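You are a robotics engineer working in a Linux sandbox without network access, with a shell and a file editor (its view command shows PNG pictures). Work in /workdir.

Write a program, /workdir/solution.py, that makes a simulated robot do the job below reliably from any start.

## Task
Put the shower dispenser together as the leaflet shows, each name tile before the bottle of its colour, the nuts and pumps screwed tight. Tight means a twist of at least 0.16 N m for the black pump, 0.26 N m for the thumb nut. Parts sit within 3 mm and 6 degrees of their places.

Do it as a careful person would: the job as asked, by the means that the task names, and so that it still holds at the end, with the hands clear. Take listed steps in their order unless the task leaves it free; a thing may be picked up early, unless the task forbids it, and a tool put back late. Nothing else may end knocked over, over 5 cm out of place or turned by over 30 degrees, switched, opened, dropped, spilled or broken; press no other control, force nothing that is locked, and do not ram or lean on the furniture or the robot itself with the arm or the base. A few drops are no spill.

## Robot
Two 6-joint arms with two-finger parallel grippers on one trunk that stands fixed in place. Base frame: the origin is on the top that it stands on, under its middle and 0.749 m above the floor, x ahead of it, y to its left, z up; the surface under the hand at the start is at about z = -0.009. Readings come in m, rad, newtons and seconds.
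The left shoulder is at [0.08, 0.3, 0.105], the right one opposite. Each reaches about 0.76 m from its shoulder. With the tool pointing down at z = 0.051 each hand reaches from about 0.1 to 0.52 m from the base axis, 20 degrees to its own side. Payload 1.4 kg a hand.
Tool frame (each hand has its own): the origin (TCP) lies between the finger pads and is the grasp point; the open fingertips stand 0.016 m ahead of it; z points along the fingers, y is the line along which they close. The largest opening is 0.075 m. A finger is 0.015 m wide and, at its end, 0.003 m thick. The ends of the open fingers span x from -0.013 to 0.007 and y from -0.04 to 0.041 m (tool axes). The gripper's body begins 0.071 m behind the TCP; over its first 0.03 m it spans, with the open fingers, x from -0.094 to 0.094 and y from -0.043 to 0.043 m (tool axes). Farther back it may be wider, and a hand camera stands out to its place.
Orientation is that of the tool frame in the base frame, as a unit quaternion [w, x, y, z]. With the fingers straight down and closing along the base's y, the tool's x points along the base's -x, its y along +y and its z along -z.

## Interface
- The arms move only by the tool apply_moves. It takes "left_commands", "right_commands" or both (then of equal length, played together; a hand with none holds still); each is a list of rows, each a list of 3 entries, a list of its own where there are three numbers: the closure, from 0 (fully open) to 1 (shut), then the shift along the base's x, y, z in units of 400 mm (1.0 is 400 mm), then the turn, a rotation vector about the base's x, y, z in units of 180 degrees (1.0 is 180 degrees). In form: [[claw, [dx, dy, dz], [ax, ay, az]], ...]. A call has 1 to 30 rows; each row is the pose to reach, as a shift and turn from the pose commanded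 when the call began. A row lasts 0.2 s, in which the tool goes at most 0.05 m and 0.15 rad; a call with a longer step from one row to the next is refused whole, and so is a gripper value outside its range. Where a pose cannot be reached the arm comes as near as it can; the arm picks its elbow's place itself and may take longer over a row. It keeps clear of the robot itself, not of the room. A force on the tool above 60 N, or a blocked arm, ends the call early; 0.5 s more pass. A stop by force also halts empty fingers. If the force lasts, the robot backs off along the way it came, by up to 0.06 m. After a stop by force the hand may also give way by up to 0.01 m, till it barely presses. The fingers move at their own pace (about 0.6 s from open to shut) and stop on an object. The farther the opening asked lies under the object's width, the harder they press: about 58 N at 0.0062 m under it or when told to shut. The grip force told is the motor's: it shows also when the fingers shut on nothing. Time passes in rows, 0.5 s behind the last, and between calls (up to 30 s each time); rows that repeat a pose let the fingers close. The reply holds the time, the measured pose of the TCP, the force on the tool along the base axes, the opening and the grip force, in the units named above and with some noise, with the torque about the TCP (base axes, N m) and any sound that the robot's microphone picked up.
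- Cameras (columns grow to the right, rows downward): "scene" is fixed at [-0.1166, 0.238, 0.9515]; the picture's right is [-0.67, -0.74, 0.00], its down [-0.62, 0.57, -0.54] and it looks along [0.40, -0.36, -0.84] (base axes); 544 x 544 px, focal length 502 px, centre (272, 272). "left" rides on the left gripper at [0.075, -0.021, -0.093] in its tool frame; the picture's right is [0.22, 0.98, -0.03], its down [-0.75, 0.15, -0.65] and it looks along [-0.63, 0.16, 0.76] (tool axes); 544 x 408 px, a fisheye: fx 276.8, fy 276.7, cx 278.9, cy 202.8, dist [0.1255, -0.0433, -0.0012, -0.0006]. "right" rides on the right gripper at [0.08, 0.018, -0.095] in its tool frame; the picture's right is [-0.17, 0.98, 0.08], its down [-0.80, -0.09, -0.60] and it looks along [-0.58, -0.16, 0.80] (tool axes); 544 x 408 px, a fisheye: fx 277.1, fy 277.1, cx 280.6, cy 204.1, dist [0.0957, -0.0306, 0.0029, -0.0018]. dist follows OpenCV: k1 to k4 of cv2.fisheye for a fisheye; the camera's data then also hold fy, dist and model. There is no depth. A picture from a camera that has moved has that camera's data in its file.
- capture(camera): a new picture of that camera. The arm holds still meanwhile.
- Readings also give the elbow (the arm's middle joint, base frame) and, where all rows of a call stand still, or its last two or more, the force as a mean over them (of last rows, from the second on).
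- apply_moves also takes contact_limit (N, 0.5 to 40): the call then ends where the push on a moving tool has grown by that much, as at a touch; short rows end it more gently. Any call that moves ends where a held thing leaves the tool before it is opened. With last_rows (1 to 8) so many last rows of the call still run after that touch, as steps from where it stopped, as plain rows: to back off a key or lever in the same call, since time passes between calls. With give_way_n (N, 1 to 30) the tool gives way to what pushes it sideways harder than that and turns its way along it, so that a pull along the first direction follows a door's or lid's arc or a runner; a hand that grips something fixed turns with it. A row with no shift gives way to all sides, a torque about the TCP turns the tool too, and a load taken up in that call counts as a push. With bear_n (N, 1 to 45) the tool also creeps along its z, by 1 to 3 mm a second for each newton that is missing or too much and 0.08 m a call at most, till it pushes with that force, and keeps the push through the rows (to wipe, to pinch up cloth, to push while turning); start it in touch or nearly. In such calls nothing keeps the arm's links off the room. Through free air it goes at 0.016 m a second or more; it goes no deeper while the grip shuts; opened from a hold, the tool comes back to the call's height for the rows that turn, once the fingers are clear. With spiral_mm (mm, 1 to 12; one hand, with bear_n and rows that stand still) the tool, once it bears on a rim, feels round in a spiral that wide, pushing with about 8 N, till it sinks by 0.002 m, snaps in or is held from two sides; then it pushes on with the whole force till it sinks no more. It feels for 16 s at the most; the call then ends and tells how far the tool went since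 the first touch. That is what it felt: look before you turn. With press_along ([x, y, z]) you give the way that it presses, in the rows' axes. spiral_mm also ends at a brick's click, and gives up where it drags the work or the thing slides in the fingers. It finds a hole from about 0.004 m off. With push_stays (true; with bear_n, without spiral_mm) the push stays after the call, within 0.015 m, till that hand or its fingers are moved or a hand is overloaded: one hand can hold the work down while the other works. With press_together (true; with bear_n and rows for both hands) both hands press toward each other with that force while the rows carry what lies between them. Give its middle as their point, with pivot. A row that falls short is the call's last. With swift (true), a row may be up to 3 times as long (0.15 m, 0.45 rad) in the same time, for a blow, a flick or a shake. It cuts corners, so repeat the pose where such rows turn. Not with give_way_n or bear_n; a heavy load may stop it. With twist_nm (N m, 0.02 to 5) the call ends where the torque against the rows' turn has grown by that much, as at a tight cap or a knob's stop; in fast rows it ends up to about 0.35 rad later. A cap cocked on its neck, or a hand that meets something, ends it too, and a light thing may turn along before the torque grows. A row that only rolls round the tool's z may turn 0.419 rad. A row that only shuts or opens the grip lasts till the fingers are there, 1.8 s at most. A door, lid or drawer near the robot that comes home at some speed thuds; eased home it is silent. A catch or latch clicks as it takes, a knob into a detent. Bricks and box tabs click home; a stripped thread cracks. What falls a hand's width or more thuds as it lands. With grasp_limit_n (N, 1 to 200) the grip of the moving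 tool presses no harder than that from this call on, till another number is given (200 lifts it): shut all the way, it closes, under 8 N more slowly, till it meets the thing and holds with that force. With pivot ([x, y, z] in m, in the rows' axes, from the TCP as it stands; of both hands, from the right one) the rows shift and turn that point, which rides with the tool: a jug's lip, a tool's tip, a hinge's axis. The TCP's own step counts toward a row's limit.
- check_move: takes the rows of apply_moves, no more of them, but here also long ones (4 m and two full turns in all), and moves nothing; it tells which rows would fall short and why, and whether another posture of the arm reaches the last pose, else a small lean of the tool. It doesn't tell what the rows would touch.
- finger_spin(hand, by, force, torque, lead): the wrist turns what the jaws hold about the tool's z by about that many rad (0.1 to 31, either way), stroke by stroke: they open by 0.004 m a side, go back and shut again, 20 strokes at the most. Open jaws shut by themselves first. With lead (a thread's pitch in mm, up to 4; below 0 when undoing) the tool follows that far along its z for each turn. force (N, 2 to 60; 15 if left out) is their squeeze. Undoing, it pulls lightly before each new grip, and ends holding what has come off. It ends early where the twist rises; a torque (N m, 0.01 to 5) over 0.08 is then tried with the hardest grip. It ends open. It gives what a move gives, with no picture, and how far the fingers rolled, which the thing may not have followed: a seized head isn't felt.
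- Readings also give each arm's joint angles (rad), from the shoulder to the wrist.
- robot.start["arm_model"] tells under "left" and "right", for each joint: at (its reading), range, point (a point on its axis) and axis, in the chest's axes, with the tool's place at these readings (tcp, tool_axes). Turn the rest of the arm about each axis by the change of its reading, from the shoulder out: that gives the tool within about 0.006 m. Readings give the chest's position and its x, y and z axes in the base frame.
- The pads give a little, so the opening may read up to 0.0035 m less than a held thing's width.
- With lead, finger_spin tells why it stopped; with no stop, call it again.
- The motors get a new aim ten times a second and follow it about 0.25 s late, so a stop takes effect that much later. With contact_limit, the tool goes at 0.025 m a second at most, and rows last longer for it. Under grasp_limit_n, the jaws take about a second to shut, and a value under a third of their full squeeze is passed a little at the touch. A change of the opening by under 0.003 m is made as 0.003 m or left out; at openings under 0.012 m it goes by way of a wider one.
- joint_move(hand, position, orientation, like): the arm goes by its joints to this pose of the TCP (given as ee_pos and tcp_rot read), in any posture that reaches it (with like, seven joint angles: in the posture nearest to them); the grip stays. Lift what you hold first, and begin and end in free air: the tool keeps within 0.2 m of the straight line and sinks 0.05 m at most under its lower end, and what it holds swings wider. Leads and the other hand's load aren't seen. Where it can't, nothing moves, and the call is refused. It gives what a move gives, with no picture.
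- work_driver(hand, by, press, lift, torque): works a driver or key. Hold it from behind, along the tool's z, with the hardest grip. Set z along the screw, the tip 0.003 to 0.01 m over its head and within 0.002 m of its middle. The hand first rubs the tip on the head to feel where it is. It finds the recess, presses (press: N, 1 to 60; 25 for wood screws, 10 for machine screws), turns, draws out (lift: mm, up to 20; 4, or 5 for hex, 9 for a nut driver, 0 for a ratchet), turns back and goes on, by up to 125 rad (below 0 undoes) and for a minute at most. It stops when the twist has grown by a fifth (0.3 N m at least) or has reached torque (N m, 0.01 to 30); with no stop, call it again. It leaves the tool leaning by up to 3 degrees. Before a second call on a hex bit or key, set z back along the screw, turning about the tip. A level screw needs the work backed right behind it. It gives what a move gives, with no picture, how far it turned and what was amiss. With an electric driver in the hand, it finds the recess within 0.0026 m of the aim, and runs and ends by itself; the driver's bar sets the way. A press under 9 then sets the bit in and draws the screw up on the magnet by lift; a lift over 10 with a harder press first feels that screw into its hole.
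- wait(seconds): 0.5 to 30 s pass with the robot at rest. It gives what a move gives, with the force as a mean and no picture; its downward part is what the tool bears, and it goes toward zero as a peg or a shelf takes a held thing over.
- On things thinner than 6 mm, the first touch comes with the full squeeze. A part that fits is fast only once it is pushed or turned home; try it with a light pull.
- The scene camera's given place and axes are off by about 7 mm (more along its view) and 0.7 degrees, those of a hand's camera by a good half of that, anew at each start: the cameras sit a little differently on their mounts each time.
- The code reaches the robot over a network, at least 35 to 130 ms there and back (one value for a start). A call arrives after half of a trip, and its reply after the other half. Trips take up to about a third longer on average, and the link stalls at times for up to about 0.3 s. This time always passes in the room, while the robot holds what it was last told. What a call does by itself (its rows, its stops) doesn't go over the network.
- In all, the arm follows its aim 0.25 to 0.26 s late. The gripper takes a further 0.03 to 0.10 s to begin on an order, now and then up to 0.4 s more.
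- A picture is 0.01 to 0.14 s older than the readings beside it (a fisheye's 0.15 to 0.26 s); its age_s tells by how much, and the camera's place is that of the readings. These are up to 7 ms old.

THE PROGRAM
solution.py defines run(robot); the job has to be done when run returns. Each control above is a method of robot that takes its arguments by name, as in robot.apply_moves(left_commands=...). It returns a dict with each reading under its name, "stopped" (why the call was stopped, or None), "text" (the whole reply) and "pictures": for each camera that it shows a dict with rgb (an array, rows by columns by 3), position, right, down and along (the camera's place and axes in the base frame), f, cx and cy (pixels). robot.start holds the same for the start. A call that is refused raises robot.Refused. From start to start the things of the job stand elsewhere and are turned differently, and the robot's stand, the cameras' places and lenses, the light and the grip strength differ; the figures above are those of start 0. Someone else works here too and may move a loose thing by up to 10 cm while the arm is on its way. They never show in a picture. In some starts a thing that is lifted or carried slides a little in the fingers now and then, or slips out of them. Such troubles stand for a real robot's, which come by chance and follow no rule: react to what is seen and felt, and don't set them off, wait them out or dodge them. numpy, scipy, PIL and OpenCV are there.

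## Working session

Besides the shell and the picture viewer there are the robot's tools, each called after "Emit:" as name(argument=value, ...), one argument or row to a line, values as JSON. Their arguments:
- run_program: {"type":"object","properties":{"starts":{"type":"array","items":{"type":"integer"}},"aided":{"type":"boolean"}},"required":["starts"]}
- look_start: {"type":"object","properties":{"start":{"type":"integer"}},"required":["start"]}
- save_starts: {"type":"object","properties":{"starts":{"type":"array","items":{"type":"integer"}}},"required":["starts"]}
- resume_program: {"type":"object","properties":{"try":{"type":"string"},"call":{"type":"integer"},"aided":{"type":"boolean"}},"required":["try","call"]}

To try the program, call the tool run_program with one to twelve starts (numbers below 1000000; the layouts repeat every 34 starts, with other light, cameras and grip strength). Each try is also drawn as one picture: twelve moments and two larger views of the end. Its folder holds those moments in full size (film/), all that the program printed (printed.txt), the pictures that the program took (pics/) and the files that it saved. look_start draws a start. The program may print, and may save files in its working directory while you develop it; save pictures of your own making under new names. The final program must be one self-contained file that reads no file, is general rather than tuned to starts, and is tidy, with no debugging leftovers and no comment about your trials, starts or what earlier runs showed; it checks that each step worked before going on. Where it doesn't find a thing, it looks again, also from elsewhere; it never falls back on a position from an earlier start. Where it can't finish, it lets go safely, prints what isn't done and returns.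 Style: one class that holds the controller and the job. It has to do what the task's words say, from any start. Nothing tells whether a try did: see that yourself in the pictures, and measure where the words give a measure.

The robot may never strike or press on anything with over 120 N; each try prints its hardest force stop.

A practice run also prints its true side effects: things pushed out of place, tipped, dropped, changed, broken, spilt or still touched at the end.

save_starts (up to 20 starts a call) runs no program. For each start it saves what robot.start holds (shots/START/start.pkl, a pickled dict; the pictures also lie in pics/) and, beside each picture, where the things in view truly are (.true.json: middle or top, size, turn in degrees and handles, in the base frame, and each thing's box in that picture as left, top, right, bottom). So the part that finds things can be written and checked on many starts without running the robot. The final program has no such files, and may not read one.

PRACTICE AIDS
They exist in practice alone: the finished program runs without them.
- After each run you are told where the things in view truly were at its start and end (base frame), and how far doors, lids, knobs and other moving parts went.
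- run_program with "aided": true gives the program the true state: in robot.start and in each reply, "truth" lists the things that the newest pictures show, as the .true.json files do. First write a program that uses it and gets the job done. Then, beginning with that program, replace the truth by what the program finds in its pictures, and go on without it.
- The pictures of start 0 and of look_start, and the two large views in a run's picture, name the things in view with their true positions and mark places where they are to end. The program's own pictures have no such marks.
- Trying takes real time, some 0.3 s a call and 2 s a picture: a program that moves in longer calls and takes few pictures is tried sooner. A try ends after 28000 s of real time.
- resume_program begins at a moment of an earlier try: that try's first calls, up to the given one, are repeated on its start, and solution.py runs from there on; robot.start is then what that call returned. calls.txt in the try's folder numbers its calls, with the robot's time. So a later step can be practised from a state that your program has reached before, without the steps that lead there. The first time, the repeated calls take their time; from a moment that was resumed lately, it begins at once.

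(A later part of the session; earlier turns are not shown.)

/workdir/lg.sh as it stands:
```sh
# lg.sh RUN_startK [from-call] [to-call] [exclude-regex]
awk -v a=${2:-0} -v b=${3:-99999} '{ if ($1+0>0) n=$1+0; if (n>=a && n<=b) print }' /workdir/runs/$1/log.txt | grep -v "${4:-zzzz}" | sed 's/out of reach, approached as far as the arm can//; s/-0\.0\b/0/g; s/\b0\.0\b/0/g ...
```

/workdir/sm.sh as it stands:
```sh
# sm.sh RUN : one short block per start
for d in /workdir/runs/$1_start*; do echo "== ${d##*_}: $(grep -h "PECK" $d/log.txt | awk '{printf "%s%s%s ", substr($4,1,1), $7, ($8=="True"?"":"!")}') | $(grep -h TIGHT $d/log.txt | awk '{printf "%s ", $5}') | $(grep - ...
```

Emit:
run_program(
  starts=[23,24,25,26,27,28,29,30,31,32,0,1],
  aided=true,
)

```text
start 23: the program ran to its end; ended at 3453 s after 1656 calls; force stops 0; side effects: none; picture: runs/040_start23/film.png
truly, at the start (base frame, m): orange bottle middle [0.448, 0.016, 0.062], turned 73.0 degrees; orange name tile middle [0.294, 0.201, 0.019], turned -88.0 degrees; cream bottle middle [0.143, 0.086, 0.062], turned 5.0 degrees; cream name tile middle [0.291, 0.275, 0.019], turned 92.0 degrees; teal bottle middle [0.448, 0.151, 0.062], turned -110.0 degrees; teal name tile middle [0.296, 0.127, 0.019], turned -88.0 degrees; locking bar middle [0.181, -0.143, 0.014], turned 90.0 degrees; black pump middle [0.232, -0.624, 0.009], turned -164.0 degrees; black pump middle [0.46, -0.206, 0.009], turned -31.0 degrees; black pump middle [0.168, -0.422, 0.022], turned -79.0 degrees; thumb nut middle [0.208, -0.635, 0.004], turned -151.0 degrees; thumb nut middle [0.428, -0.433, 0.004], turned -155.0 degrees; tile holder middle [0.294, 0.201, 0.004], turned -88.0 degrees;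 dispenser stand middle [0.322, -0.153, 0.061], turned -92.0 degrees; pump holder middle [0.358, -0.527, 0.046], turned -80.0 degrees; bar rest middle [0.181, -0.143, 0.004], turned -106.0 degrees
truly, at the end (base frame, m): orange bottle middle [0.33, -0.077, 0.07], turned -6.0 degrees; orange name tile middle [0.275, -0.072, 0.029], turned -95.0 degrees; cream bottle middle [0.324, -0.151, 0.07], turned -96.0 degrees; cream name tile middle [0.269, -0.147, 0.029], turned -95.0 degrees; teal bottle middle [0.318, -0.225, 0.07], turned -96.0 degrees; teal name tile middle [0.263, -0.22, 0.029], turned 85.0 degrees; locking bar middle [0.323, -0.15, 0.112], turned -95.0 degrees; black pump middle [0.325, -0.072, 0.101], turned -136.0 degrees; black pump middle [0.319, -0.145, 0.101], turned -138.0 degrees; black pump middle [0.311, -0.223, 0.101], turned -101.0 degrees; thumb nut middle [0.334, -0.023, 0.122], turned 22.0 degrees; tile holder middle [0.295, 0.2, 0.004], turned -88.0 degrees; dispenser stand middle [0.308, -0.15, 0.061], turned -95.0 degrees
Mishap: the tile is not in the fingers as it should be
The dispenser is assembled.

start 24: the program ran to its end; ended at 3603 s after 1609 calls; force stops 0; side effects: none; picture: runs/040_start24/film.png
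truly, at the start (base frame, m): orange bottle middle [0.499, -0.13, 0.069], turned 26.0 degrees; cream bottle middle [0.39, 0.036, 0.069], turned 177.0 degrees; cream name tile middle [0.3, 0.144, 0.024], turned 83.0 degrees; teal bottle middle [0.178, 0.157, 0.069], turned 40.0 degrees; teal name tile middle [0.29, 0.066, 0.024], turned 83.0 degrees; locking bar middle [0.212, -0.246, 0.017], turned 88.0 degrees; black pump middle [0.142, -0.429, 0.015], turned -175.0 degrees; black pump middle [0.174, -0.486, 0.014], turned 90.0 degrees; black pump middle [0.461, -0.356, 0.013], turned -149.0 degrees; thumb nut middle [0.282, -0.638, 0.008], turned 172.0 degrees; thumb nut middle [0.312, -0.568, 0.008], turned 81.0 degrees; dispenser stand middle [0.349, -0.228, 0.068], turned -88.0 degrees; bar rest middle [0.211, -0.247, 0.007], turned -92.0 degrees; pump holder middle [0.414, -0.55, 0.11], turned -97.0 degrees; leaflet middle [0.664, -0.226, 0.135], turned -90.0 degrees; tile holder middle [0.29, 0.066, 0.008], turned -97.0 degrees
truly, at the end (base frame, m): orange bottle middle [0.363, -0.148, 0.077], turned 92.0 degrees; orange name tile middle [0.304, -0.15, 0.034], turned 92.0 degrees; cream bottle middle [0.365, -0.227, 0.077], turned -179.0 degrees; cream name tile middle [0.307, -0.229, 0.034], turned 92.0 degrees; teal bottle middle [0.368, -0.305, 0.077], turned 91.0 degrees; teal name tile middle [0.309, -0.308, 0.034], turned -89.0 degrees; locking bar middle [0.365, -0.226, 0.122], turned 92.0 degrees; black pump middle [0.359, -0.154, 0.111], turned -36.0 degrees; black pump middle [0.364, -0.235, 0.111], turned -8.0 degrees; black pump middle [0.371, -0.312, 0.111], turned 29.0 degrees; thumb nut middle [0.369, -0.363, 0.134], turned 33.0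 degrees; thumb nut middle [0.361, -0.091, 0.133], turned 147.0 degrees; dispenser stand middle [0.348, -0.227, 0.068], turned -88.0 degrees; bar rest middle [0.207, -0.247, 0.007], turned -82.0 degrees; pump holder middle [0.414, -0.55, 0.11], turned -97.0 degrees
Mishap: the tile is not in the fingers as it should be
The dispenser is assembled.

start 25: the program ran to its end; ended at 3643 s after 1766 calls; force stops 0; side effects: none; picture: runs/040_start25/film.png
truly, at the start (base frame, m): orange bottle middle [0.308, 0.426, 0.066], turned -148.0 degrees; orange name tile middle [0.221, 0.53, 0.021], turned -86.0 degrees; cream bottle middle [0.05, 0.478, 0.066], turned 99.0 degrees; cream name tile middle [0.227, 0.452, 0.021], turned 94.0 degrees; teal bottle middle [0.346, 0.574, 0.066], turned 4.0 degrees; teal name tile middle [0.234, 0.374, 0.021], turned 95.0 degrees; locking bar middle [0.174, 0.14, 0.015], turned 91.0 degrees; black pump middle [0.32, -0.143, 0.01], turned -39.0 degrees; black pump middle [0.58, -0.124, 0.019], turned -105.0 degrees; black pump middle [0.154, -0.076, 0.01], turned -83.0 degrees; thumb nut middle [0.287, -0.143, 0.005], turned 109.0 degrees; leaflet middle [0.522, 0.26, 0.123], turned -86.0 degrees; pump holder middle [0.52, -0.159, 0.05], turned -120.0 degrees; dispenser stand middle [0.316, 0.127, 0.065], turned -77.0 degrees; tile holder middle [0.227, 0.452, 0.006], turned -86.0 degrees; bar rest middle [0.17, 0.136, 0.004], turned -82.0 degrees
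truly, at the end (base frame, m): orange bottle middle [0.315, 0.208, 0.075], turned 102.0 degrees; orange name tile middle [0.258, 0.195, 0.032], turned -77.0 degrees; cream bottle middle [0.333, 0.131, 0.075], turned 12.0 degrees; cream name tile middle [0.276, 0.118, 0.032], turned -77.0 degrees; teal bottle middle [0.351, 0.055, 0.075], turned -77.0 degrees; teal name tile middle [0.293, 0.042, 0.032], turned -78.0 degrees; locking bar middle [0.333, 0.132, 0.119], turned 103.0 degrees; black pump middle [0.343, 0.055, 0.108], turned -88.0 degrees; black pump middle [0.323, 0.21, 0.108], turned 104.0 degrees; black pump middle [0.34, 0.13, 0.108], turned 83.0 degrees; thumb nut middle [0.363, 0.0, 0.13], turned 129.0 degrees; thumb nut middle [0.302, 0.264, 0.13], turned 69.0 degrees; leaflet middle [0.522, 0.26, 0.123], turned -86.0 degrees
Mishap: the nut is not in the fingers as it should be
Mishap: the pump is not where it was
Mishap: the tile does not go in
The dispenser is assembled.

start 26: the program ran to its end; ended at 3001 s after 1426 calls; force stops 0; side effects: none; picture: runs/040_start26/film.png
truly, at the start (base frame, m): orange bottle middle [0.422, -0.122, 0.06], turned -10.0 degrees; orange name tile middle [0.18, 0.075, 0.019], turned 100.0 degrees; cream bottle middle [0.335, 0.219, 0.06], turned 118.0 degrees; cream name tile middle [0.193, 0.005, 0.019], turned 100.0 degrees; teal bottle middle [0.343, 0.048, 0.06], turned 140.0 degrees; teal name tile middle [0.206, -0.065, 0.019], turned 100.0 degrees; locking bar middle [0.213, -0.281, 0.014], turned 94.0 degrees; black pump middle [0.397, -0.764, 0.009], turned -36.0 degrees; black pump middle [0.388, -0.311, 0.02], turned 57.0 degrees; black pump middle [0.065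, -0.483, 0.009], turned -117.0 degrees; thumb nut middle [0.207, -0.592, 0.004], turned 121.0 degrees; thumb nut middle [0.105, -0.448, 0.004], turned 39.0 degrees; dispenser stand middle [0.32, -0.305, 0.059], turned -83.0 degrees; bar rest middle [0.213, -0.281, 0.004], turned -86.0 degrees; leaflet middle [0.638, -0.244, 0.131], turned -87.0 degrees; pump holder middle [0.373, -0.615, 0.096], turned -116.0 degrees
truly, at the end (base frame, m): orange bottle middle [0.326, -0.233, 0.067], turned -83.0 degrees; orange name tile middle [0.274, -0.238, 0.028], turned 97.0 degrees; cream bottle middle [0.335, -0.302, 0.067], turned -83.0 degrees; cream name tile middle [0.283, -0.309, 0.028], turned -83.0 degrees; teal bottle middle [0.344, -0.373, 0.067], turned 6.0 degrees; teal name tile middle [0.292, -0.379, 0.028], turned 97.0 degrees; locking bar middle [0.334, -0.303, 0.108], turned -83.0 degrees; black pump middle [0.344, -0.366, 0.097], turned -178.0 degrees; black pump middle [0.388, -0.311, 0.02], turned 57.0 degrees; black pump middle [0.333, -0.296, 0.097], turned -163.0 degrees; thumb nut middle [0.32, -0.181, 0.118], turned -1.0 degrees; thumb nut middle [0.35, -0.424, 0.118], turned 29.0 degrees; dispenser stand middle [0.32, -0.304, 0.059], turned -83.0 degrees; bar rest middle [0.213, -0.281, 0.004], turned -86.0 degrees
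Mishap: something keeps the fingers from the pump
Mishap: something keeps the fingers from the pump
Mishap: something keeps the fingers from the pump
Mishap: something keeps the fingers from the pump
Mishap: something keeps the fingers from the pump
Not done: 1 x pump

start 27: the program ran to its end; ended at 3672 s after 1739 calls; force stops 0; side effects: none; picture: runs/040_start27/film.png
truly, at the start (base frame, m): orange bottle middle [0.46, 0.002, 0.061], turned 30.0 degrees; orange name tile middle [0.196, 0.361, 0.016], turned -87.0 degrees; cream bottle middle [0.251, 0.501, 0.061], turned 31.0 degrees; cream name tile middle [0.192, 0.439, 0.016], turned 93.0 degrees; teal bottle middle [0.424, 0.417, 0.061], turned 22.0 degrees; teal name tile middle [0.2, 0.284, 0.016], turned -87.0 degrees; locking bar middle [0.207, 0.071, 0.01], turned 94.0 degrees; black pump middle [0.418, -0.092, 0.013], turned 12.0 degrees; black pump middle [0.346, -0.359, 0.005], turned 14.0 degrees; black pump middle [0.246, -0.25, 0.019], turned 56.0 degrees; thumb nut middle [0.127, 0.011, 0.0], turned -68.0 degrees; thumb nut middle [0.154, -0.151, 0.0], turned 155.0 degrees; pump holder middle [0.386, -0.252, 0.044], turned -80.0 degrees; dispenser stand middle [0.34, 0.09, 0.06], turned -90.0 degrees; tile holder middle [0.196, 0.361, 0.001], turned -87.0 degrees; bar rest middle [0.205, 0.071, 0.0], turned -86.0 degrees
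truly, at the end (base frame, m): orange bottle middle [0.356, 0.168, 0.069], turned -1.0 degrees; orange name tile middle [0.298, 0.168, 0.026], turned -90.0 degrees; cream bottle middle [0.356, 0.09, 0.069], turned -1.0 degrees; cream name tile middle [0.298, 0.091, 0.026], turned 89.0 degrees; teal bottle middle [0.355, 0.013, 0.069], turned -1.0 degrees; teal name tile middle [0.297, 0.013, 0.026], turned -91.0 degrees; locking bar middle [0.356, 0.09, 0.113], turned 90.0 degrees; black pump middle [0.361, 0.008, 0.102], turned 51.0 degrees; black pump middle [0.363, 0.165, 0.102], turned 67.0 degrees; black pump middle [0.363, 0.093, 0.102], turned 112.0 degrees; thumb nut middle [0.356, 0.225, 0.124], turned 78.0 degrees; thumb nut middle [0.355, -0.044, 0.125], turned 140.0 degrees; pump holder middle [0.386, -0.252, 0.044], turned -80.0 degrees; tile holder middle [0.198, 0.362, 0.001], turned -87.0 degrees
Mishap: the tile is not in the fingers as it should be
The dispenser is assembled.

start 28: the program ran to its end; ended at 3112 s after 1423 calls; force stops 0; side effects: none; picture: runs/040_start28/film.png
truly, at the start (base frame, m): orange bottle middle [0.449, -0.157, 0.056], turned 166.0 degrees; orange name tile middle [0.346, 0.104, 0.015], turned 73.0 degrees; cream bottle middle [0.154, 0.131, 0.056], turned 47.0 degrees; cream name tile middle [0.389, 0.24, 0.015], turned 73.0 degrees; teal bottle middle [0.087, -0.084, 0.056], turned 107.0 degrees; teal name tile middle [0.367, 0.172, 0.015], turned 73.0 degrees; locking bar middle [0.211, -0.187, 0.01], turned 90.0 degrees; black pump middle [0.345, -0.609, 0.009], turned 3.0 degrees; black pump middle [0.545, -0.442, 0.013], turned -25.0 degrees; black pump middle [0.245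, -0.46, 0.01], turned -142.0 degrees; thumb nut middle [0.239, -0.442, 0.0], turned -128.0 degrees; thumb nut middle [0.145, -0.18, 0.0], turned 166.0 degrees; tile holder middle [0.367, 0.172, 0.001], turned -107.0 degrees; pump holder middle [0.497, -0.457, 0.041], turned -85.0 degrees; bar rest middle [0.214, -0.19, 0.0], turned -91.0 degrees; dispenser stand middle [0.328, -0.158, 0.055], turned -90.0 degrees
truly, at the end (base frame, m): orange bottle middle [0.345, -0.088, 0.064], turned 91.0 degrees; orange name tile middle [0.291, -0.088, 0.025], turned 91.0 degrees; cream bottle middle [0.346, -0.159, 0.064], turned -90.0 degrees; cream name tile middle [0.292, -0.159, 0.025], turned 91.0 degrees; teal bottle middle [0.348, -0.231, 0.064], turned -179.0 degrees; teal name tile middle [0.294, -0.231, 0.025], turned 91.0 degrees; locking bar middle [0.345, -0.159, 0.105], turned -89.0 degrees; black pump middle [0.35, -0.165, 0.094], turned 32.0 degrees; black pump middle [0.349, -0.224, 0.094], turned 171.0 degrees; black pump middle [0.34, -0.083, 0.094], turned -134.0 degrees; thumb nut middle [0.344, -0.035, 0.115], turned -7.0 degrees; thumb nut middle [0.348, -0.283, 0.115], turned 130.0 degrees; bar rest middle [0.214, -0.19, 0.0], turned -91.0 degrees; dispenser stand middle [0.331, -0.159, 0.055], turned -89.0 degrees
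The dispenser is assembled.

start 29: the program ran to its end; ended at 5443 s after 2387 calls; force stops 0; side effects: none; picture: runs/040_start29/film.png
truly, at the start (base frame, m): orange bottle middle [0.426, 0.355, 0.062], turned 130.0 degrees; orange name tile middle [0.22, 0.244, 0.016], turned 72.0 degrees; cream bottle middle [0.184, 0.411, 0.062], turned 108.0 degrees; cream name tile middle [0.246, 0.319, 0.016], turned 70.0 degrees; teal bottle middle [0.346, 0.448, 0.062], turned 12.0 degrees; teal name tile middle [0.273, 0.394, 0.016], turned 70.0 degrees; locking bar middle [0.228, -0.009, 0.008], turned -97.0 degrees; black pump middle [0.439, -0.228, 0.005], turned 12.0 degrees; black pump middle [0.214, -0.312, 0.014], turned -119.0 degrees; black pump middle [0.264, -0.295, 0.015], turned 141.0 degrees; thumb nut middle [0.121, 0.042, 0.0], turned 84.0 degrees; thumb nut middle [0.273, -0.197, 0.0], turned 162.0 degrees; pump holder middle [0.386, -0.3, 0.045], turned -70.0 degrees; tile holder middle [0.246, 0.319, 0.0], turned -110.0 degrees; leaflet middle [0.633, -0.146, 0.133], turned -97.0 degrees; dispenser stand middle [0.328, 0.006, 0.06], turned -95.0 degrees
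truly, at the end (base frame, m): orange bottle middle [0.351, 0.085, 0.07], turned -5.0 degrees; orange name tile middle [0.292, 0.089, 0.027], turned -95.0 degrees; cream bottle middle [0.344, 0.005, 0.07], turned -5.0 degrees; cream name tile middle [0.285, 0.011, 0.027], turned -95.0 degrees; teal bottle middle [0.338, -0.074, 0.07], turned -5.0 degrees; teal name tile middle [0.279, -0.07, 0.027], turned 85.0 degrees; locking bar middle [0.345, 0.007, 0.115], turned -95.0 degrees; black pump middle [0.35, 0.01, 0.104], turned 136.0 degrees; black pump middle [0.345, -0.071, 0.104], turned 113.0 degrees; black pump middle [0.358, 0.084, 0.11], turned 82.0 degrees; thumb nut middle [0.356, 0.142, 0.127], turned -19.0 degrees; pump holder middle [0.387, -0.299, 0.045], turned -70.0 degrees; tile holder middle [0.248, 0.319, 0.0], turned -110.0 degrees
Mishap: the seat is out of reach with this grip
Mishap: something keeps the pump from its place
Mishap: a pump is nowhere to be seen
Mishap: a pump is nowhere to be seen
Mishap: a pump is nowhere to be seen
Not done: 1 x pump

start 30: the program ran to its end; ended at 3261 s after 1551 calls; force stops 0; side effects: none; picture: runs/040_start30/film.png
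truly, at the start (base frame, m): orange bottle middle [0.297, 0.403, 0.059], turned -39.0 degrees; orange name tile middle [0.246, 0.304, 0.016], turned 108.0 degrees; cream bottle middle [0.353, 0.606, 0.059], turned -62.0 degrees; cream name tile middle [0.2, 0.448, 0.016], turned 108.0 degrees; teal bottle middle [0.43, 0.156, 0.059], turned -162.0 degrees; teal name tile middle [0.223, 0.376, 0.016], turned 108.0 degrees; locking bar middle [0.14, 0.081, 0.011], turned -81.0 degrees; black pump middle [0.286, -0.403, 0.005], turned -113.0 degrees; black pump middle [0.438, -0.418, 0.005], turned -147.0 degrees; black pump middle [0.38, -0.33, 0.005], turned 18.0 degrees; thumb nut middle [0.031, -0.094, 0.0], turned 46.0 degrees; thumb nut middle [0.421, 0.075, 0.0], turned 43.0 degrees; pump holder middle [0.473, -0.247, 0.043], turned -82.0 degrees; tile holder middle [0.223, 0.376, 0.001], turned -72.0 degrees; dispenser stand middle [0.292, 0.062, 0.058], turned -78.0 degrees
truly, at the end (base frame, m): orange bottle middle [0.305, 0.152, 0.067], turned -176.0 degrees; orange name tile middle [0.25, 0.147, 0.026], turned 94.0 degrees; cream bottle middle [0.312, 0.076, 0.067], turned -86.0 degrees; cream name tile middle [0.255, 0.072, 0.026], turned 94.0 degrees; teal bottle middle [0.317, 0.001, 0.067], turned -176.0 degrees; teal name tile middle [0.261, -0.003, 0.026], turned 94.0 degrees; locking bar middle [0.312, 0.077, 0.111], turned -86.0 degrees; black pump middle [0.309, 0.083, 0.099], turned -156.0 degrees; black pump middle [0.299, 0.156, 0.099], turned -127.0 degrees; black pump middle [0.311, 0.004, 0.099], turned -114.0 degrees; thumb nut middle [0.321, -0.054, 0.121], turned 75.0 degrees; thumb nut middle [0.301, 0.208, 0.121], turned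 160.0 degrees; tile holder middle [0.226, 0.377, 0.001], turned -73.0 degrees; pump holder middle [0.473, -0.247, 0.043], turned -82.0 degrees
Mishap: the nut does not sit in its place
The dispenser is assembled.

start 31: the program ran to its end; ended at 3605 s after 1705 calls; force stops 0; side effects: dsp tile was dropped, not set down; picture: runs/040_start31/film.png
truly, at the start (base frame, m): orange bottle middle [0.172, 0.125, 0.063], turned -101.0 degrees; orange name tile middle [0.272, 0.075, 0.017], turned 94.0 degrees; cream bottle middle [0.366, 0.32, 0.063], turned -100.0 degrees; cream name tile middle [0.262, 0.236, 0.017], turned 94.0 degrees; teal bottle middle [0.132, 0.209, 0.063], turned -126.0 degrees; teal name tile middle [0.267, 0.156, 0.017], turned 94.0 degrees; locking bar middle [0.183, -0.199, 0.011], turned -83.0 degrees; black pump middle [0.173, -0.481, 0.015], turned 48.0 degrees; black pump middle [0.433, -0.474, 0.015], turned 95.0 degrees; black pump middle [0.385, -0.654, 0.015], turned -147.0 degrees; thumb nut middle [0.167, -0.489, 0.001], turned 50.0 degrees; thumb nut middle [0.208, -0.45, 0.001], turned 73.0 degrees; dispenser stand middle [0.332, -0.192, 0.062], turned -87.0 degrees; pump holder middle [0.38, -0.489, 0.046], turned -82.0 degrees; leaflet middle [0.556, -0.141, 0.121], turned -91.0 degrees; tile holder middle [0.267, 0.156, 0.001], turned -86.0 degrees
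truly, at the end (base frame, m): orange bottle middle [0.359, -0.114, 0.072], turned -90.0 degrees; orange name tile middle [0.299, -0.115, 0.028], turned 91.0 degrees; cream bottle middle [0.361, -0.194, 0.072], turned -179.0 degrees; cream name tile middle [0.301, -0.196, 0.028], turned -89.0 degrees; teal bottle middle [0.362, -0.276, 0.072], turned 91.0 degrees; teal name tile middle [0.317, -0.24, 0.026], turned 35.0 degrees; locking bar middle [0.362, -0.193, 0.118], turned 91.0 degrees; black pump middle [0.369, -0.28, 0.106], turned 54.0 degrees; black pump middle [0.354, -0.107, 0.106], turned -146.0 degrees; black pump middle [0.358, -0.186, 0.106], turned -162.0 degrees; thumb nut middle [0.363, -0.334, 0.129], turned 146.0 degrees; thumb nut middle [0.358, -0.055, 0.129], turned -57.0 degrees; dispenser stand middle [0.343, -0.195, 0.062], turned -89.0 degrees; tile holder middle [0.267, 0.155, 0.001], turned -86.0 degrees; pump holder middle [0.38, -0.489, 0.046], turned -82.0 degrees
Mishap: the tile is not in the fingers as it should be
Mishap: something keeps the fingers from the tile
Mishap: the tile is out of reach
Mishap: the tile is out of reach
Mishap: something keeps the fingers from the tile
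Not done: 1 x tile

start 32: the program ran to its end; ended at 3404 s after 1624 calls; force stops 0; side effects: none; picture: runs/040_start32/film.png
truly, at the start (base frame, m): orange bottle middle [0.428, 0.363, 0.06], turned 98.0 degrees; orange name tile middle [0.29, 0.253, 0.016], turned -118.0 degrees; cream bottle middle [0.343, 0.48, 0.06], turned 171.0 degrees; cream name tile middle [0.254, 0.185, 0.016], turned -118.0 degrees; teal bottle middle [0.458, -0.066, 0.06], turned -122.0 degrees; teal name tile middle [0.327, 0.321, 0.016], turned 62.0 degrees; locking bar middle [0.178, -0.075, 0.008], turned 91.0 degrees; black pump middle [0.435, 0.048, 0.009], turned -43.0 degrees; black pump middle [0.318, -0.299, 0.015], turned 7.0 degrees; black pump middle [0.411, -0.232, 0.018], turned 4.0 degrees; thumb nut middle [0.261, -0.472, 0.0], turned -130.0 degrees; thumb nut middle [0.444, -0.258, 0.0], turned 38.0 degrees; pump holder middle [0.353, -0.352, 0.044], turned -79.0 degrees; tile holder middle [0.29, 0.253, 0.0], turned -118.0 degrees; dispenser stand middle [0.289, -0.049, 0.059], turned -86.0 degrees; leaflet middle [0.625, 0.057, 0.115], turned -77.0 degrees
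truly, at the end (base frame, m): orange bottle middle [0.301, 0.03, 0.069], turned 3.0 degrees; orange name tile middle [0.243, 0.026, 0.026], turned -86.0 degrees; cream bottle middle [0.306, -0.047, 0.069], turned -178.0 degrees; cream name tile middle [0.248, -0.05, 0.026], turned -87.0 degrees; teal bottle middle [0.311, -0.124, 0.069], turned -86.0 degrees; teal name tile middle [0.253, -0.127, 0.026], turned 93.0 degrees; locking bar middle [0.306, -0.048, 0.113], turned 94.0 degrees; black pump middle [0.299, -0.044, 0.101], turned -111.0 degrees; black pump middle [0.296, 0.024, 0.101], turned -39.0 degrees; thumb nut middle [0.297, 0.087, 0.124], turned 54.0 degrees; thumb nut middle [0.314, -0.181, 0.124], turned 167.0 degrees; pump holder middle [0.355, -0.352, 0.044], turned -79.0 degrees; tile holder middle [0.294, 0.252, 0.0], turned -117.0 degrees
Mishap: there is no clear way for the right arm
The dispenser is assembled.

start 0: the program crashed; ended at 274 s after 113 calls; force stops 0; side effects: none; picture: runs/040_start0/film.png
truly, at the start (base frame, m): orange bottle middle [0.406, 0.202, 0.062], turned 49.0 degrees; orange name tile middle [0.264, 0.168, 0.015], turned -93.0 degrees; cream bottle middle [0.109, -0.017, 0.062], turned -9.0 degrees; cream name tile middle [0.26, 0.088, 0.015], turned -93.0 degrees; teal bottle middle [0.442, -0.17, 0.062], turned -24.0 degrees; teal name tile middle [0.257, 0.007, 0.015], turned 87.0 degrees; locking bar middle [0.185, -0.17, 0.007], turned 92.0 degrees; black pump middle [0.107, -0.559, 0.012], turned -120.0 degrees; black pump middle [0.198, -0.595, 0.004], turned -37.0 degrees; black pump middle [0.455, -0.367, 0.01], turned 59.0 degrees; thumb nut middle [0.085, -0.492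, -0.001], turned 129.0 degrees; thumb nut middle [0.176, -0.577, -0.001], turned -165.0 degrees; dispenser stand middle [0.326, -0.236, 0.061], turned -88.0 degrees; tile holder middle [0.26, 0.088, -0.001], turned -93.0 degrees; pump holder middle [0.382, -0.567, 0.104], turned -57.0 degrees; bar rest middle [0.185, -0.17, -0.003], turned -95.0 degrees
truly, at the end (base frame, m): orange bottle middle [0.406, 0.202, 0.062], turned 49.0 degrees; orange name tile middle [0.264, 0.168, 0.015], turned -93.0 degrees; cream bottle middle [0.109, -0.017, 0.062], turned -9.0 degrees; cream name tile middle [0.26, 0.088, 0.015], turned -93.0 degrees; teal bottle middle [0.442, -0.17, 0.062], turned -24.0 degrees; teal name tile middle [0.257, 0.007, 0.015], turned 87.0 degrees; locking bar middle [0.185, -0.17, 0.007], turned 92.0 degrees; black pump middle [0.107, -0.559, 0.012], turned -120.0 degrees; black pump middle [0.198, -0.595, 0.004], turned -37.0 degrees; black pump middle [0.455, -0.367, 0.01], turned 59.0 degrees; thumb nut middle [0.085, -0.492, -0.001], turned 129.0 degrees; thumb nut middle [0.176, -0.577, -0.001], turned -165.0 degrees; tile holder middle [0.26, 0.088, -0.001], turned -93.0 degrees; bar rest middle [0.185, -0.17, -0.003], turned -95.0 degrees; dispenser stand middle [0.326, -0.236, 0.061], turned -88.0 degrees; leaflet middle [0.626, -0.12, 0.119], turned -84.0 degrees
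Traceback (most recent call last):
  File "/workdir/dev/sol.py", line 1942, in run
    step()
    ~~~~^^
  File "/workdir/dev/harness.py", line 130, in take_stock
    super().take_stock();s.stocked=True;s.save('stock');s.log('STOCK s=%.3f cpu %.0f'%(s.scale,time.process_time()),s.order,report(s,list(s.robot.T.values())) if s.robot.T else '')
                                        ~~~~~~^^^^^^^^^
  File "/workdir/dev/harness.py", line 35, in save
    pickle.dump((s,r.n,r.T),open('ck_%04d_%s.pkl'%(r.n,tag),'wb'));s.robot=r;s.extra=None
    ~~~~~~~~~~~^^^^^^^^^^^^^^^^^^^^^^^^^^^^^^^^^^^^^^^^^^^^^^^^^^^
AttributeError: Can't get local object 'run.<locals>.<lambda>'

During handling of the above exception, another exception occurred:

Traceback (most recent call last):
  File "/workdir/dev/harness.py", line 132, in run
    try: super().run()
         ~~~~~~~~~~~^^
  File "/workdir/dev/sol.py", line 1943, in run
    except (RuntimeError, self.robot.Refused) as reason:
                          ^^^^^^^^^^^^^^^^^^
AttributeError: 'NoneType' object has no attribute 'Refused'

During handling of the above exception, another exception occurred:

Traceback (most recent call last):
  File "solution.py", line 9, in run
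    j.run()
    ~~~~~^^
  File "/workdir/dev/harness.py", line 133, in run
    finally: s.log('END cpu %.0f'%time.process_time(),{k:s.left_to_do(k) for k in SEATS if s.left_to_do(k)});s.save('end')
             ~~~~~^^^^^^^^^^^^^^^^^^^^^^^^^^^^^^^^^^^^^^^^^^^^^^^^^^^^^^^^^^^^^^^^^^^^^^^^^^^^^^^^^^^^^^^^^^
  File "/workdir/dev/harness.py", line 32, in log
    def log(s,*a): s.robot.log('%d t%.0f'%(s.robot.n,s.robot.clock),*a)
                   ^^^^^^^^^^^
AttributeError: 'NoneType' object has no attribute 'log'

start 1: the program crashed; ended at 303 s after 120 calls; force stops 0; side effects: none; picture: runs/040_start1/film.png
truly, at the start (base frame, m): orange bottle middle [0.548, 0.301, 0.058], turned 127.0 degrees; orange name tile middle [0.304, 0.329, 0.014], turned 58.0 degrees; cream bottle middle [0.407, -0.017, 0.058], turned 25.0 degrees; cream name tile middle [0.264, 0.264, 0.014], turned 58.0 degrees; teal bottle middle [0.153, 0.199, 0.058], turned 147.0 degrees; teal name tile middle [0.345, 0.393, 0.014], turned 58.0 degrees; locking bar middle [0.145, -0.005, 0.008], turned 84.0 degrees; black pump middle [0.293, -0.344, 0.013], turned -178.0 degrees; black pump middle [0.34, -0.464, 0.013], turned -91.0 degrees; black pump middle [0.187, -0.368, 0.018], turned -75.0 degrees; thumb nut middle [0.152, -0.327, -0.002], turned 18.0 degrees; thumb nut middle [0.539, -0.293, -0.002], turned -42.0 degrees; pump holder middle [0.295, -0.285, 0.041], turned -57.0 degrees; tile holder middle [0.304, 0.329, -0.001], turned -122.0 degrees; dispenser stand middle [0.281, 0.005, 0.057], turned -96.0 degrees; leaflet middle [0.616, -0.016, 0.116], turned -91.0 degrees
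truly, at the end (base frame, m): orange bottle middle [0.548, 0.301, 0.058], turned 127.0 degrees; orange name tile middle [0.304, 0.329, 0.014], turned 58.0 degrees; cream bottle middle [0.407, -0.017, 0.058], turned 25.0 degrees; cream name tile middle [0.264, 0.264, 0.014], turned 58.0 degrees; teal bottle middle [0.153, 0.199, 0.058], turned 147.0 degrees; teal name tile middle [0.345, 0.393, 0.014], turned 58.0 degrees; locking bar middle [0.145, -0.005, 0.008], turned 84.0 degrees; black pump middle [0.293, -0.344, 0.013], turned -178.0 degrees; black pump middle [0.34, -0.464, 0.013], turned -91.0 degrees; black pump middle [0.187, -0.368, 0.018], turned -75.0 degrees; thumb nut middle [0.152, -0.327, -0.002], turned 18.0 degrees; thumb nut middle [0.539, -0.293, -0.002], turned -42.0 degrees; dispenser stand middle [0.281, 0.005, 0.057], turned -96.0 degrees; bar rest middle [0.149, -0.004, -0.002], turned -90.0 degrees; tile holder middle [0.304, 0.329, -0.001], turned -122.0 degrees; pump holder middle [0.295, -0.285, 0.041], turned -57.0 degrees
Traceback (most recent call last):
  File "/workdir/dev/sol.py", line 1942, in run
    step()
    ~~~~^^
  File "/workdir/dev/harness.py", line 130, in take_stock
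    super().take_stock();s.stocked=True;s.save('stock');s.log('STOCK s=%.3f cpu %.0f'%(s.scale,time.process_time()),s.order,report(s,list(s.robot.T.values())) if s.robot.T else '')
                                        ~~~~~~^^^^^^^^^
  File "/workdir/dev/harness.py", line 35, in save
    pickle.dump((s,r.n,r.T),open('ck_%04d_%s.pkl'%(r.n,tag),'wb'));s.robot=r;s.extra=None
    ~~~~~~~~~~~^^^^^^^^^^^^^^^^^^^^^^^^^^^^^^^^^^^^^^^^^^^^^^^^^^^
AttributeError: Can't get local object 'run.<locals>.<lambda>'

During handling of the above exception, another exception occurred:

Traceback (most recent call last):
  File "/workdir/dev/harness.py", line 132, in run
    try: super().run()
         ~~~~~~~~~~~^^
  File "/workdir/dev/sol.py", line 1943, in run
    except (RuntimeError, self.robot.Refused) as reason:
                          ^^^^^^^^^^^^^^^^^^
AttributeError: 'NoneType' object has no attribute 'Refused'

During handling of the above exception, another exception occurred:

Traceback (most recent call last):
  File "solution.py", line 9, in run
    j.run()
    ~~~~~^^
  File "/workdir/dev/harness.py", line 133, in run
    finally: s.log('END cpu %.0f'%time.process_time(),{k:s.left_to_do(k) for k in SEATS if s.left_to_do(k)});s.save('end')
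             ~~~~~^^^^^^^^^^^^^^^^^^^^^^^^^^^^^^^^^^^^^^^^^^^^^^^^^^^^^^^^^^^^^^^^^^^^^^^^^^^^^^^^^^^^^^^^^^
  File "/workdir/dev/harness.py", line 32, in log
    def log(s,*a): s.robot.log('%d t%.0f'%(s.robot.n,s.robot.clock),*a)
                   ^^^^^^^^^^^
AttributeError: 'NoneType' object has no attribute 'log'
```

```bash
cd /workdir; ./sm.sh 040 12
```

```text
== start0:  |  | 
== start1:  |  | 
== start23: b1 b1 b1 b1 b1 n1 n1 p1 p1 p1 p1 p1 p1 t1 t1 t3  | 6.59 6.36 1.74 1.74 1.73  | t3453 207 {}
   MOVED dispenser stand (0.316, -0.154, 0.061) [0.312, -0.152, 0.061] call 549
1458 t3059 MISHAP tile the tile is not in the fingers as it should be @ advance put_down see_held check_grip
1544 t3216 SEARCH tile 35 missing 1 -> 0
== start24: b1 b1 b1 b1 b1 n1 n1 p1 p1 p1 p3 p1 p1 t1 t1 t1  | 5.53 5.89 2.40 2.39 2.39  | t3603 215 {}
   MOVED bar rest (0.211, -0.247, 0.007) [0.205, -0.245, 0.007] call 1433
1440 t3233 MISHAP tile the tile is not in the fingers as it should be @ advance fit insert sight see_held check_grip
1522 t3399 SEARCH tile 34 missing 1 -> 0
== start25: b1 b1 b1 b1 b1 n1 n1 p1 p3 p1 p2 p1 p4 t1 t8! t8! t1 t1 t3  | 5.24 5.21 2.24 2.23 2.24  | t3643 244 {}
441 t948 MISHAP nut the nut is not in the fingers as it should be @ advance screw stroke take check_grip
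763 t1622 MISHAP pump the pump is not where it was @ advance take
1511 t3201 RETRY tile
1597 t3327 RETRY tile
1616 t3351 RETRY tile
1617 t3353 MISHAP tile the tile does not go in @ advance fit
== start26: b1 b1 b1 b1 b1 n1 n1 p1 p3 p1 p5 t1 t1 t1  | 5.63 5.65 1.98 1.98  | t3001 214 {'pump': np.int64(1)}
958 t2043 MISHAP pump something keeps the fingers from the pump @ advance take
   MOVED pump holder (0.373, -0.615, 0.096) [0.365, -0.63, 0.103] call 978
   MOVED pump holder (0.365, -0.63, 0.103) [0.373, -0.615, 0.096] call 980
1203 t2549 MISHAP pump something keeps the fingers from the pump @ advance take
1232 t2610 MISHAP pump something keeps the fingers from the pump @ advance take
1260 t2670 MISHAP pump something keeps the fingers from the pump @ advance take
1290 t2729 MISHAP pump something keeps the fingers from the pump @ advance take
1290 t2729 GIVEUP pump
== start27: b1 b1 b1 b2 b1 n1 n1 p1 p3 p1 p3 p1 p8! p1 p1 t1 t3 t1  | 5.79 4.75 2.31 2.32 2.31  | t3671 220 {}
1254 t2656 RETRY pump
1585 t3346 MISHAP tile the tile is not in the fingers as it should be @ advance put_down see_held check_grip
1670 t3500 SEARCH tile 36 missing 1 -> 0
== start28: b1 b1 b1 b1 b1 n1 n1 p1 p1 p1 p1 p1 p3 t1 t2 t1  | 5.07 5.04 1.92 1.91 1.91  | t3112 212 {}
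519 t1112 SEARCH pump 3 missing 1 -> 0
   MOVED pump holder (0.495, -0.457, 0.041) [0.487, -0.458, 0.041] call 1067
== start29: b1 b1 b2 b1 b1 n1 n1 p1 p1 p1 p8! p1 p1 t1 t1 t1  | 7.34 7.25 2.10 2.11  | t5443 1322 {'pump': np.int64(1)}
1226 t2576 RETRY pump
1232 t2584 MISHAP pump the seat is out of reach with this grip @ advance fit insert hover
1355 t2809 MISHAP pump something keeps the pump from its place @ advance fit insert peck hover
1607 t3338 SEARCH pump 36 missing 1 -> 1
1607 t3338 SEARCH pump 36 missing 1 -> 0
1710 t3573 SEARCH pump 49 missing 1 -> 1
1710 t3573 SEARCH pump 49 missing 1 -> 1
1751 t3703 SEARCH pump 66 missing 1 -> 1
1751 t3703 SEARCH pump 66 missing 1 -> 1
1773 t3785 SEARCH pump 76 missing 1 -> 1
1773 t3785 SEARCH pump 76 missing 1 -> 1
1812 t3910 SEARCH pump 92 missing 1 -> 1
== start30: b1 b1 b1 b1 b1 n1 n1 n1 p1 p8 p1 p3 p1 p1 t1 t2 t1  | 5.80 5.80 1.79 1.78 1.79  | t3261 248 {}
   #550 apply_moves heard: thud
560 t1219 UNSEATED thumb nut (16 142) foot 0 yaw 94 tilt 0 want foot 127
560 t1219 MISHAP nut the nut does not sit in its place @ advance fit confirm
574 t1243 SEARCH nut 3 missing 1 -> 0
   MOVED dispenser stand (0.293, 0.066, 0.058) [0.295, 0.07, 0.058] call 1030
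   MOVED dispenser stand (0.295, 0.07, 0.058) [0.29, 0.071, 0.058] call 1044
   MOVED dispenser stand (0.291, 0.073, 0.058) [0.295, 0.076, 0.058] call 1348
== start31: b1 b1 b1 b1 b1 n1 n2 p1 p1 p1 p1 p1 p1 t3 t2  | 6.79 6.64 1.85 1.86 1.85  | t3605 265 {'tile': 1}
835 t1730 SEARCH pump 3 missing 1 -> 1
835 t1730 SEARCH pump 3 missing 1 -> 1
1194 t2525 SEARCH pump 34 missing 1 -> 0
   #1518 apply_moves heard: thud
1525 t3230 MISHAP tile the tile is not in the fingers as it should be @ advance fit insert sight see_held check_grip
1607 t3391 SEARCH tile 33 missing 1 -> 1
1607 t3391 SEARCH tile 33 missing 1 -> 0
1637 t3456 MISHAP tile something keeps the fingers from the tile @ advance take
1652 t3495 MISHAP tile the tile is out of reach @ advance take
1666 t3522 MISHAP tile the tile is out of reach @ advance take
   MOVED dispenser stand (0.337, -0.193, 0.062) [0.343, -0.195, 0.062] call 1702
1703 t3591 MISHAP tile something keeps the fingers from the tile @ advance take
== start32: b1 b1 b1 b1 b1 n1 n3 p1 p8! p1 p1 p1 p1 p1 p1 t1 t2 t1  | 6.86 6.79 1.76 1.76 1.76  | t3404 256 {}
1006 t2051 RETRY pump
1271 t2652 MISHAP pump there is no clear way for the right arm @ advance fit travel route
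```

```bash
cd /workdir; ./lg.sh 040_start29 1095 1365 'stand1\|settle\|held' | cut -c1-140
```

```text
1096 t2350 refit1 pump 0.64 [2.4 -0.1 0.5 | 0 0 0] true off 5 tilt 92/92
1103 t2360 width 3.6 of 4.6
1117 t2391 refit3 pump 0.44 [-2.7 -2.3 1.6 | 24.9 0.3 4.4] true off 4 tilt 101/101
1117 t2391 refit3 pump 0.46 [-0.3 -0.3 0 | -3.7 0.1 0] true off 4 tilt 101/100
1117 t2391 TAKE pump right cost 4.7 lean 60 w33 [ 0.454 -0.499  0.021] 
1120 t2404 refit1 pump 0.53 [-0.6 0 -0.6 | 0 0 -0.5] true off 3 tilt 101/100
1124 t2410 width 31.6 of 32.7
1132 t2431 OVER kin 115.7 [2.0 0.9 114.3 | -0.2 1.6 -0.4] black pump (-6 -1) foot 163 yaw -73 tilt 2
1137 t2436 OVER kin 105.8 [1.0 0.8 106.0 | -0.7 1.3 -0.7] black pump (-7 -1) foot 155 yaw -73 tilt 2
1142 t2443 OVER kin 87.6 [-1.3 0.9 87.8 | -0.7 0.6 0.5] black pump (-9 -2) foot 137 yaw -73 tilt 1
1142 t2443 PECK pump mouth 98.6 1 True
1155 t2474 OVER kin 17.0 [3.7 0.4 18.2 | 0.3 0 1.2] black pump (-4 -1) foot 66 yaw -74 tilt 1
1170 t2494 OVER kin 24.5 [-0.2 -0.3 24.5 | 0.2 0.4 1.4] black pump (-9 -2) foot 72 yaw -75 tilt 1
1177 t2504 OVER kin 25.9 [-1.7 -0.2 26.4 | -0.4 0.9 1.0] black pump (-12 -1) foot 73 yaw -76 tilt 1
1185 t2516 OVER kin 21.2 [-1.7 -0.5 21.0 | 0.5 0.3 0.6] black pump (-12 -1) foot 68 yaw -77 tilt 0
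1195 t2530 OVER kin 18.9 [0.4 2.9 17.8 | -0.4 -0.2 -0.3] black pump (-8 3) foot 65 yaw -78 tilt 1
1203 t2541 OVER kin 14.7 [1.0 1.0 14.8 | 0.4 -0.8 0.1] black pump (-8 -0) foot 62 yaw -78 tilt 1
1211 t2553 OVER kin 20.1 [-1.3 -0.5 20.7 | 0.5 0.4 0] black pump (-12 -1) foot 68 yaw -78 tilt 0
1219 t2564 OVER kin 22.2 [-1.8 -1.1 23.0 | 0.2 0.6 0.2] black pump (-11 -2) foot 70 yaw -78 tilt 0
1226 t2576 PECK pump mouth 9.0 8 False
1226 t2576 RETRY pump
1232 t2584 OVER kin 89.2 [-3.0 0.8 88.0 | 1.7 3.4 0.3] black pump (-14 0) foot 135 yaw -78 tilt 3
1232 t2584 MISHAP pump the seat is out of reach with this grip @ advance fit insert hover
1245 t2620 stand4 0.61 n1669 [-2.1 -0.5 -1.3 | 0 0.1 0.2] z 0
1245 t2620 TAKE pump right cost 14.1 lean 115 w33 [ 0.194 -0.312  0.019] spot [ 0.168 -0.474]
1249 t2636 refit1 pump 0.62 [0.4 -1.0 0.3 | 0 0 0.7] true off 2 tilt 101/100
1251 t2639 width 31.9 of 32.7
1262 t2664 refit3 pump 0.54 [2.1 -0.3 1.3 | 9.8 5.2 1.9] true off 3 tilt 101/102
1262 t2664 refit3 pump 0.58 [-0.4 0.3 0 | -0.3 -0.2 -0.2] true off 3 tilt 101/102
1262 t2664 TAKE pump right cost 4.5 lean -80 w33 [ 0.17  -0.474  0.02 ] 
1265 t2673 refit1 pump 0.69 [0.7 -1.6 -0.6 | 0 0 -0.3] true off 2 tilt 101/102
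1268 t2678 width 31.9 of 32.7
1275 t2696 OVER kin 115.8 [2.5 8.0 115.8 | 1.1 1.4 -1.0] black pump (-3 2) foot 56 yaw 204 tilt 10
1286 t2710 OVER kin 106.8 [6.2 3.0 105.7 | 1.6 0.5 -1.2] black pump (-1 3) foot 153 yaw 271 tilt 1
1301 t2731 OVER kin 109.2 [5.1 -0.6 109.1 | 0 -1.0 -0.6] black pump (-2 0) foot 156 yaw 271 tilt 1
1316 t2752 OVER kin 104.2 [3.4 0.5 104.4 | -0.2 -1.8 -0.5] black pump (0 2) foot 57 yaw 129 tilt 10
1331 t2774 OVER kin 104.0 [5.0 0.5 103.8 | 0.6 -1.6 -0.6] black pump (-1 2) foot 56 yaw 119 tilt 9
1346 t2795 OVER kin 104.0 [4.5 0.6 103.7 | -1.0 -1.8 -0.6] black pump (-2 0) foot 150 yaw 271 tilt 2
1355 t2809 MISHAP pump something keeps the pump from its place @ advance fit insert peck hover
```

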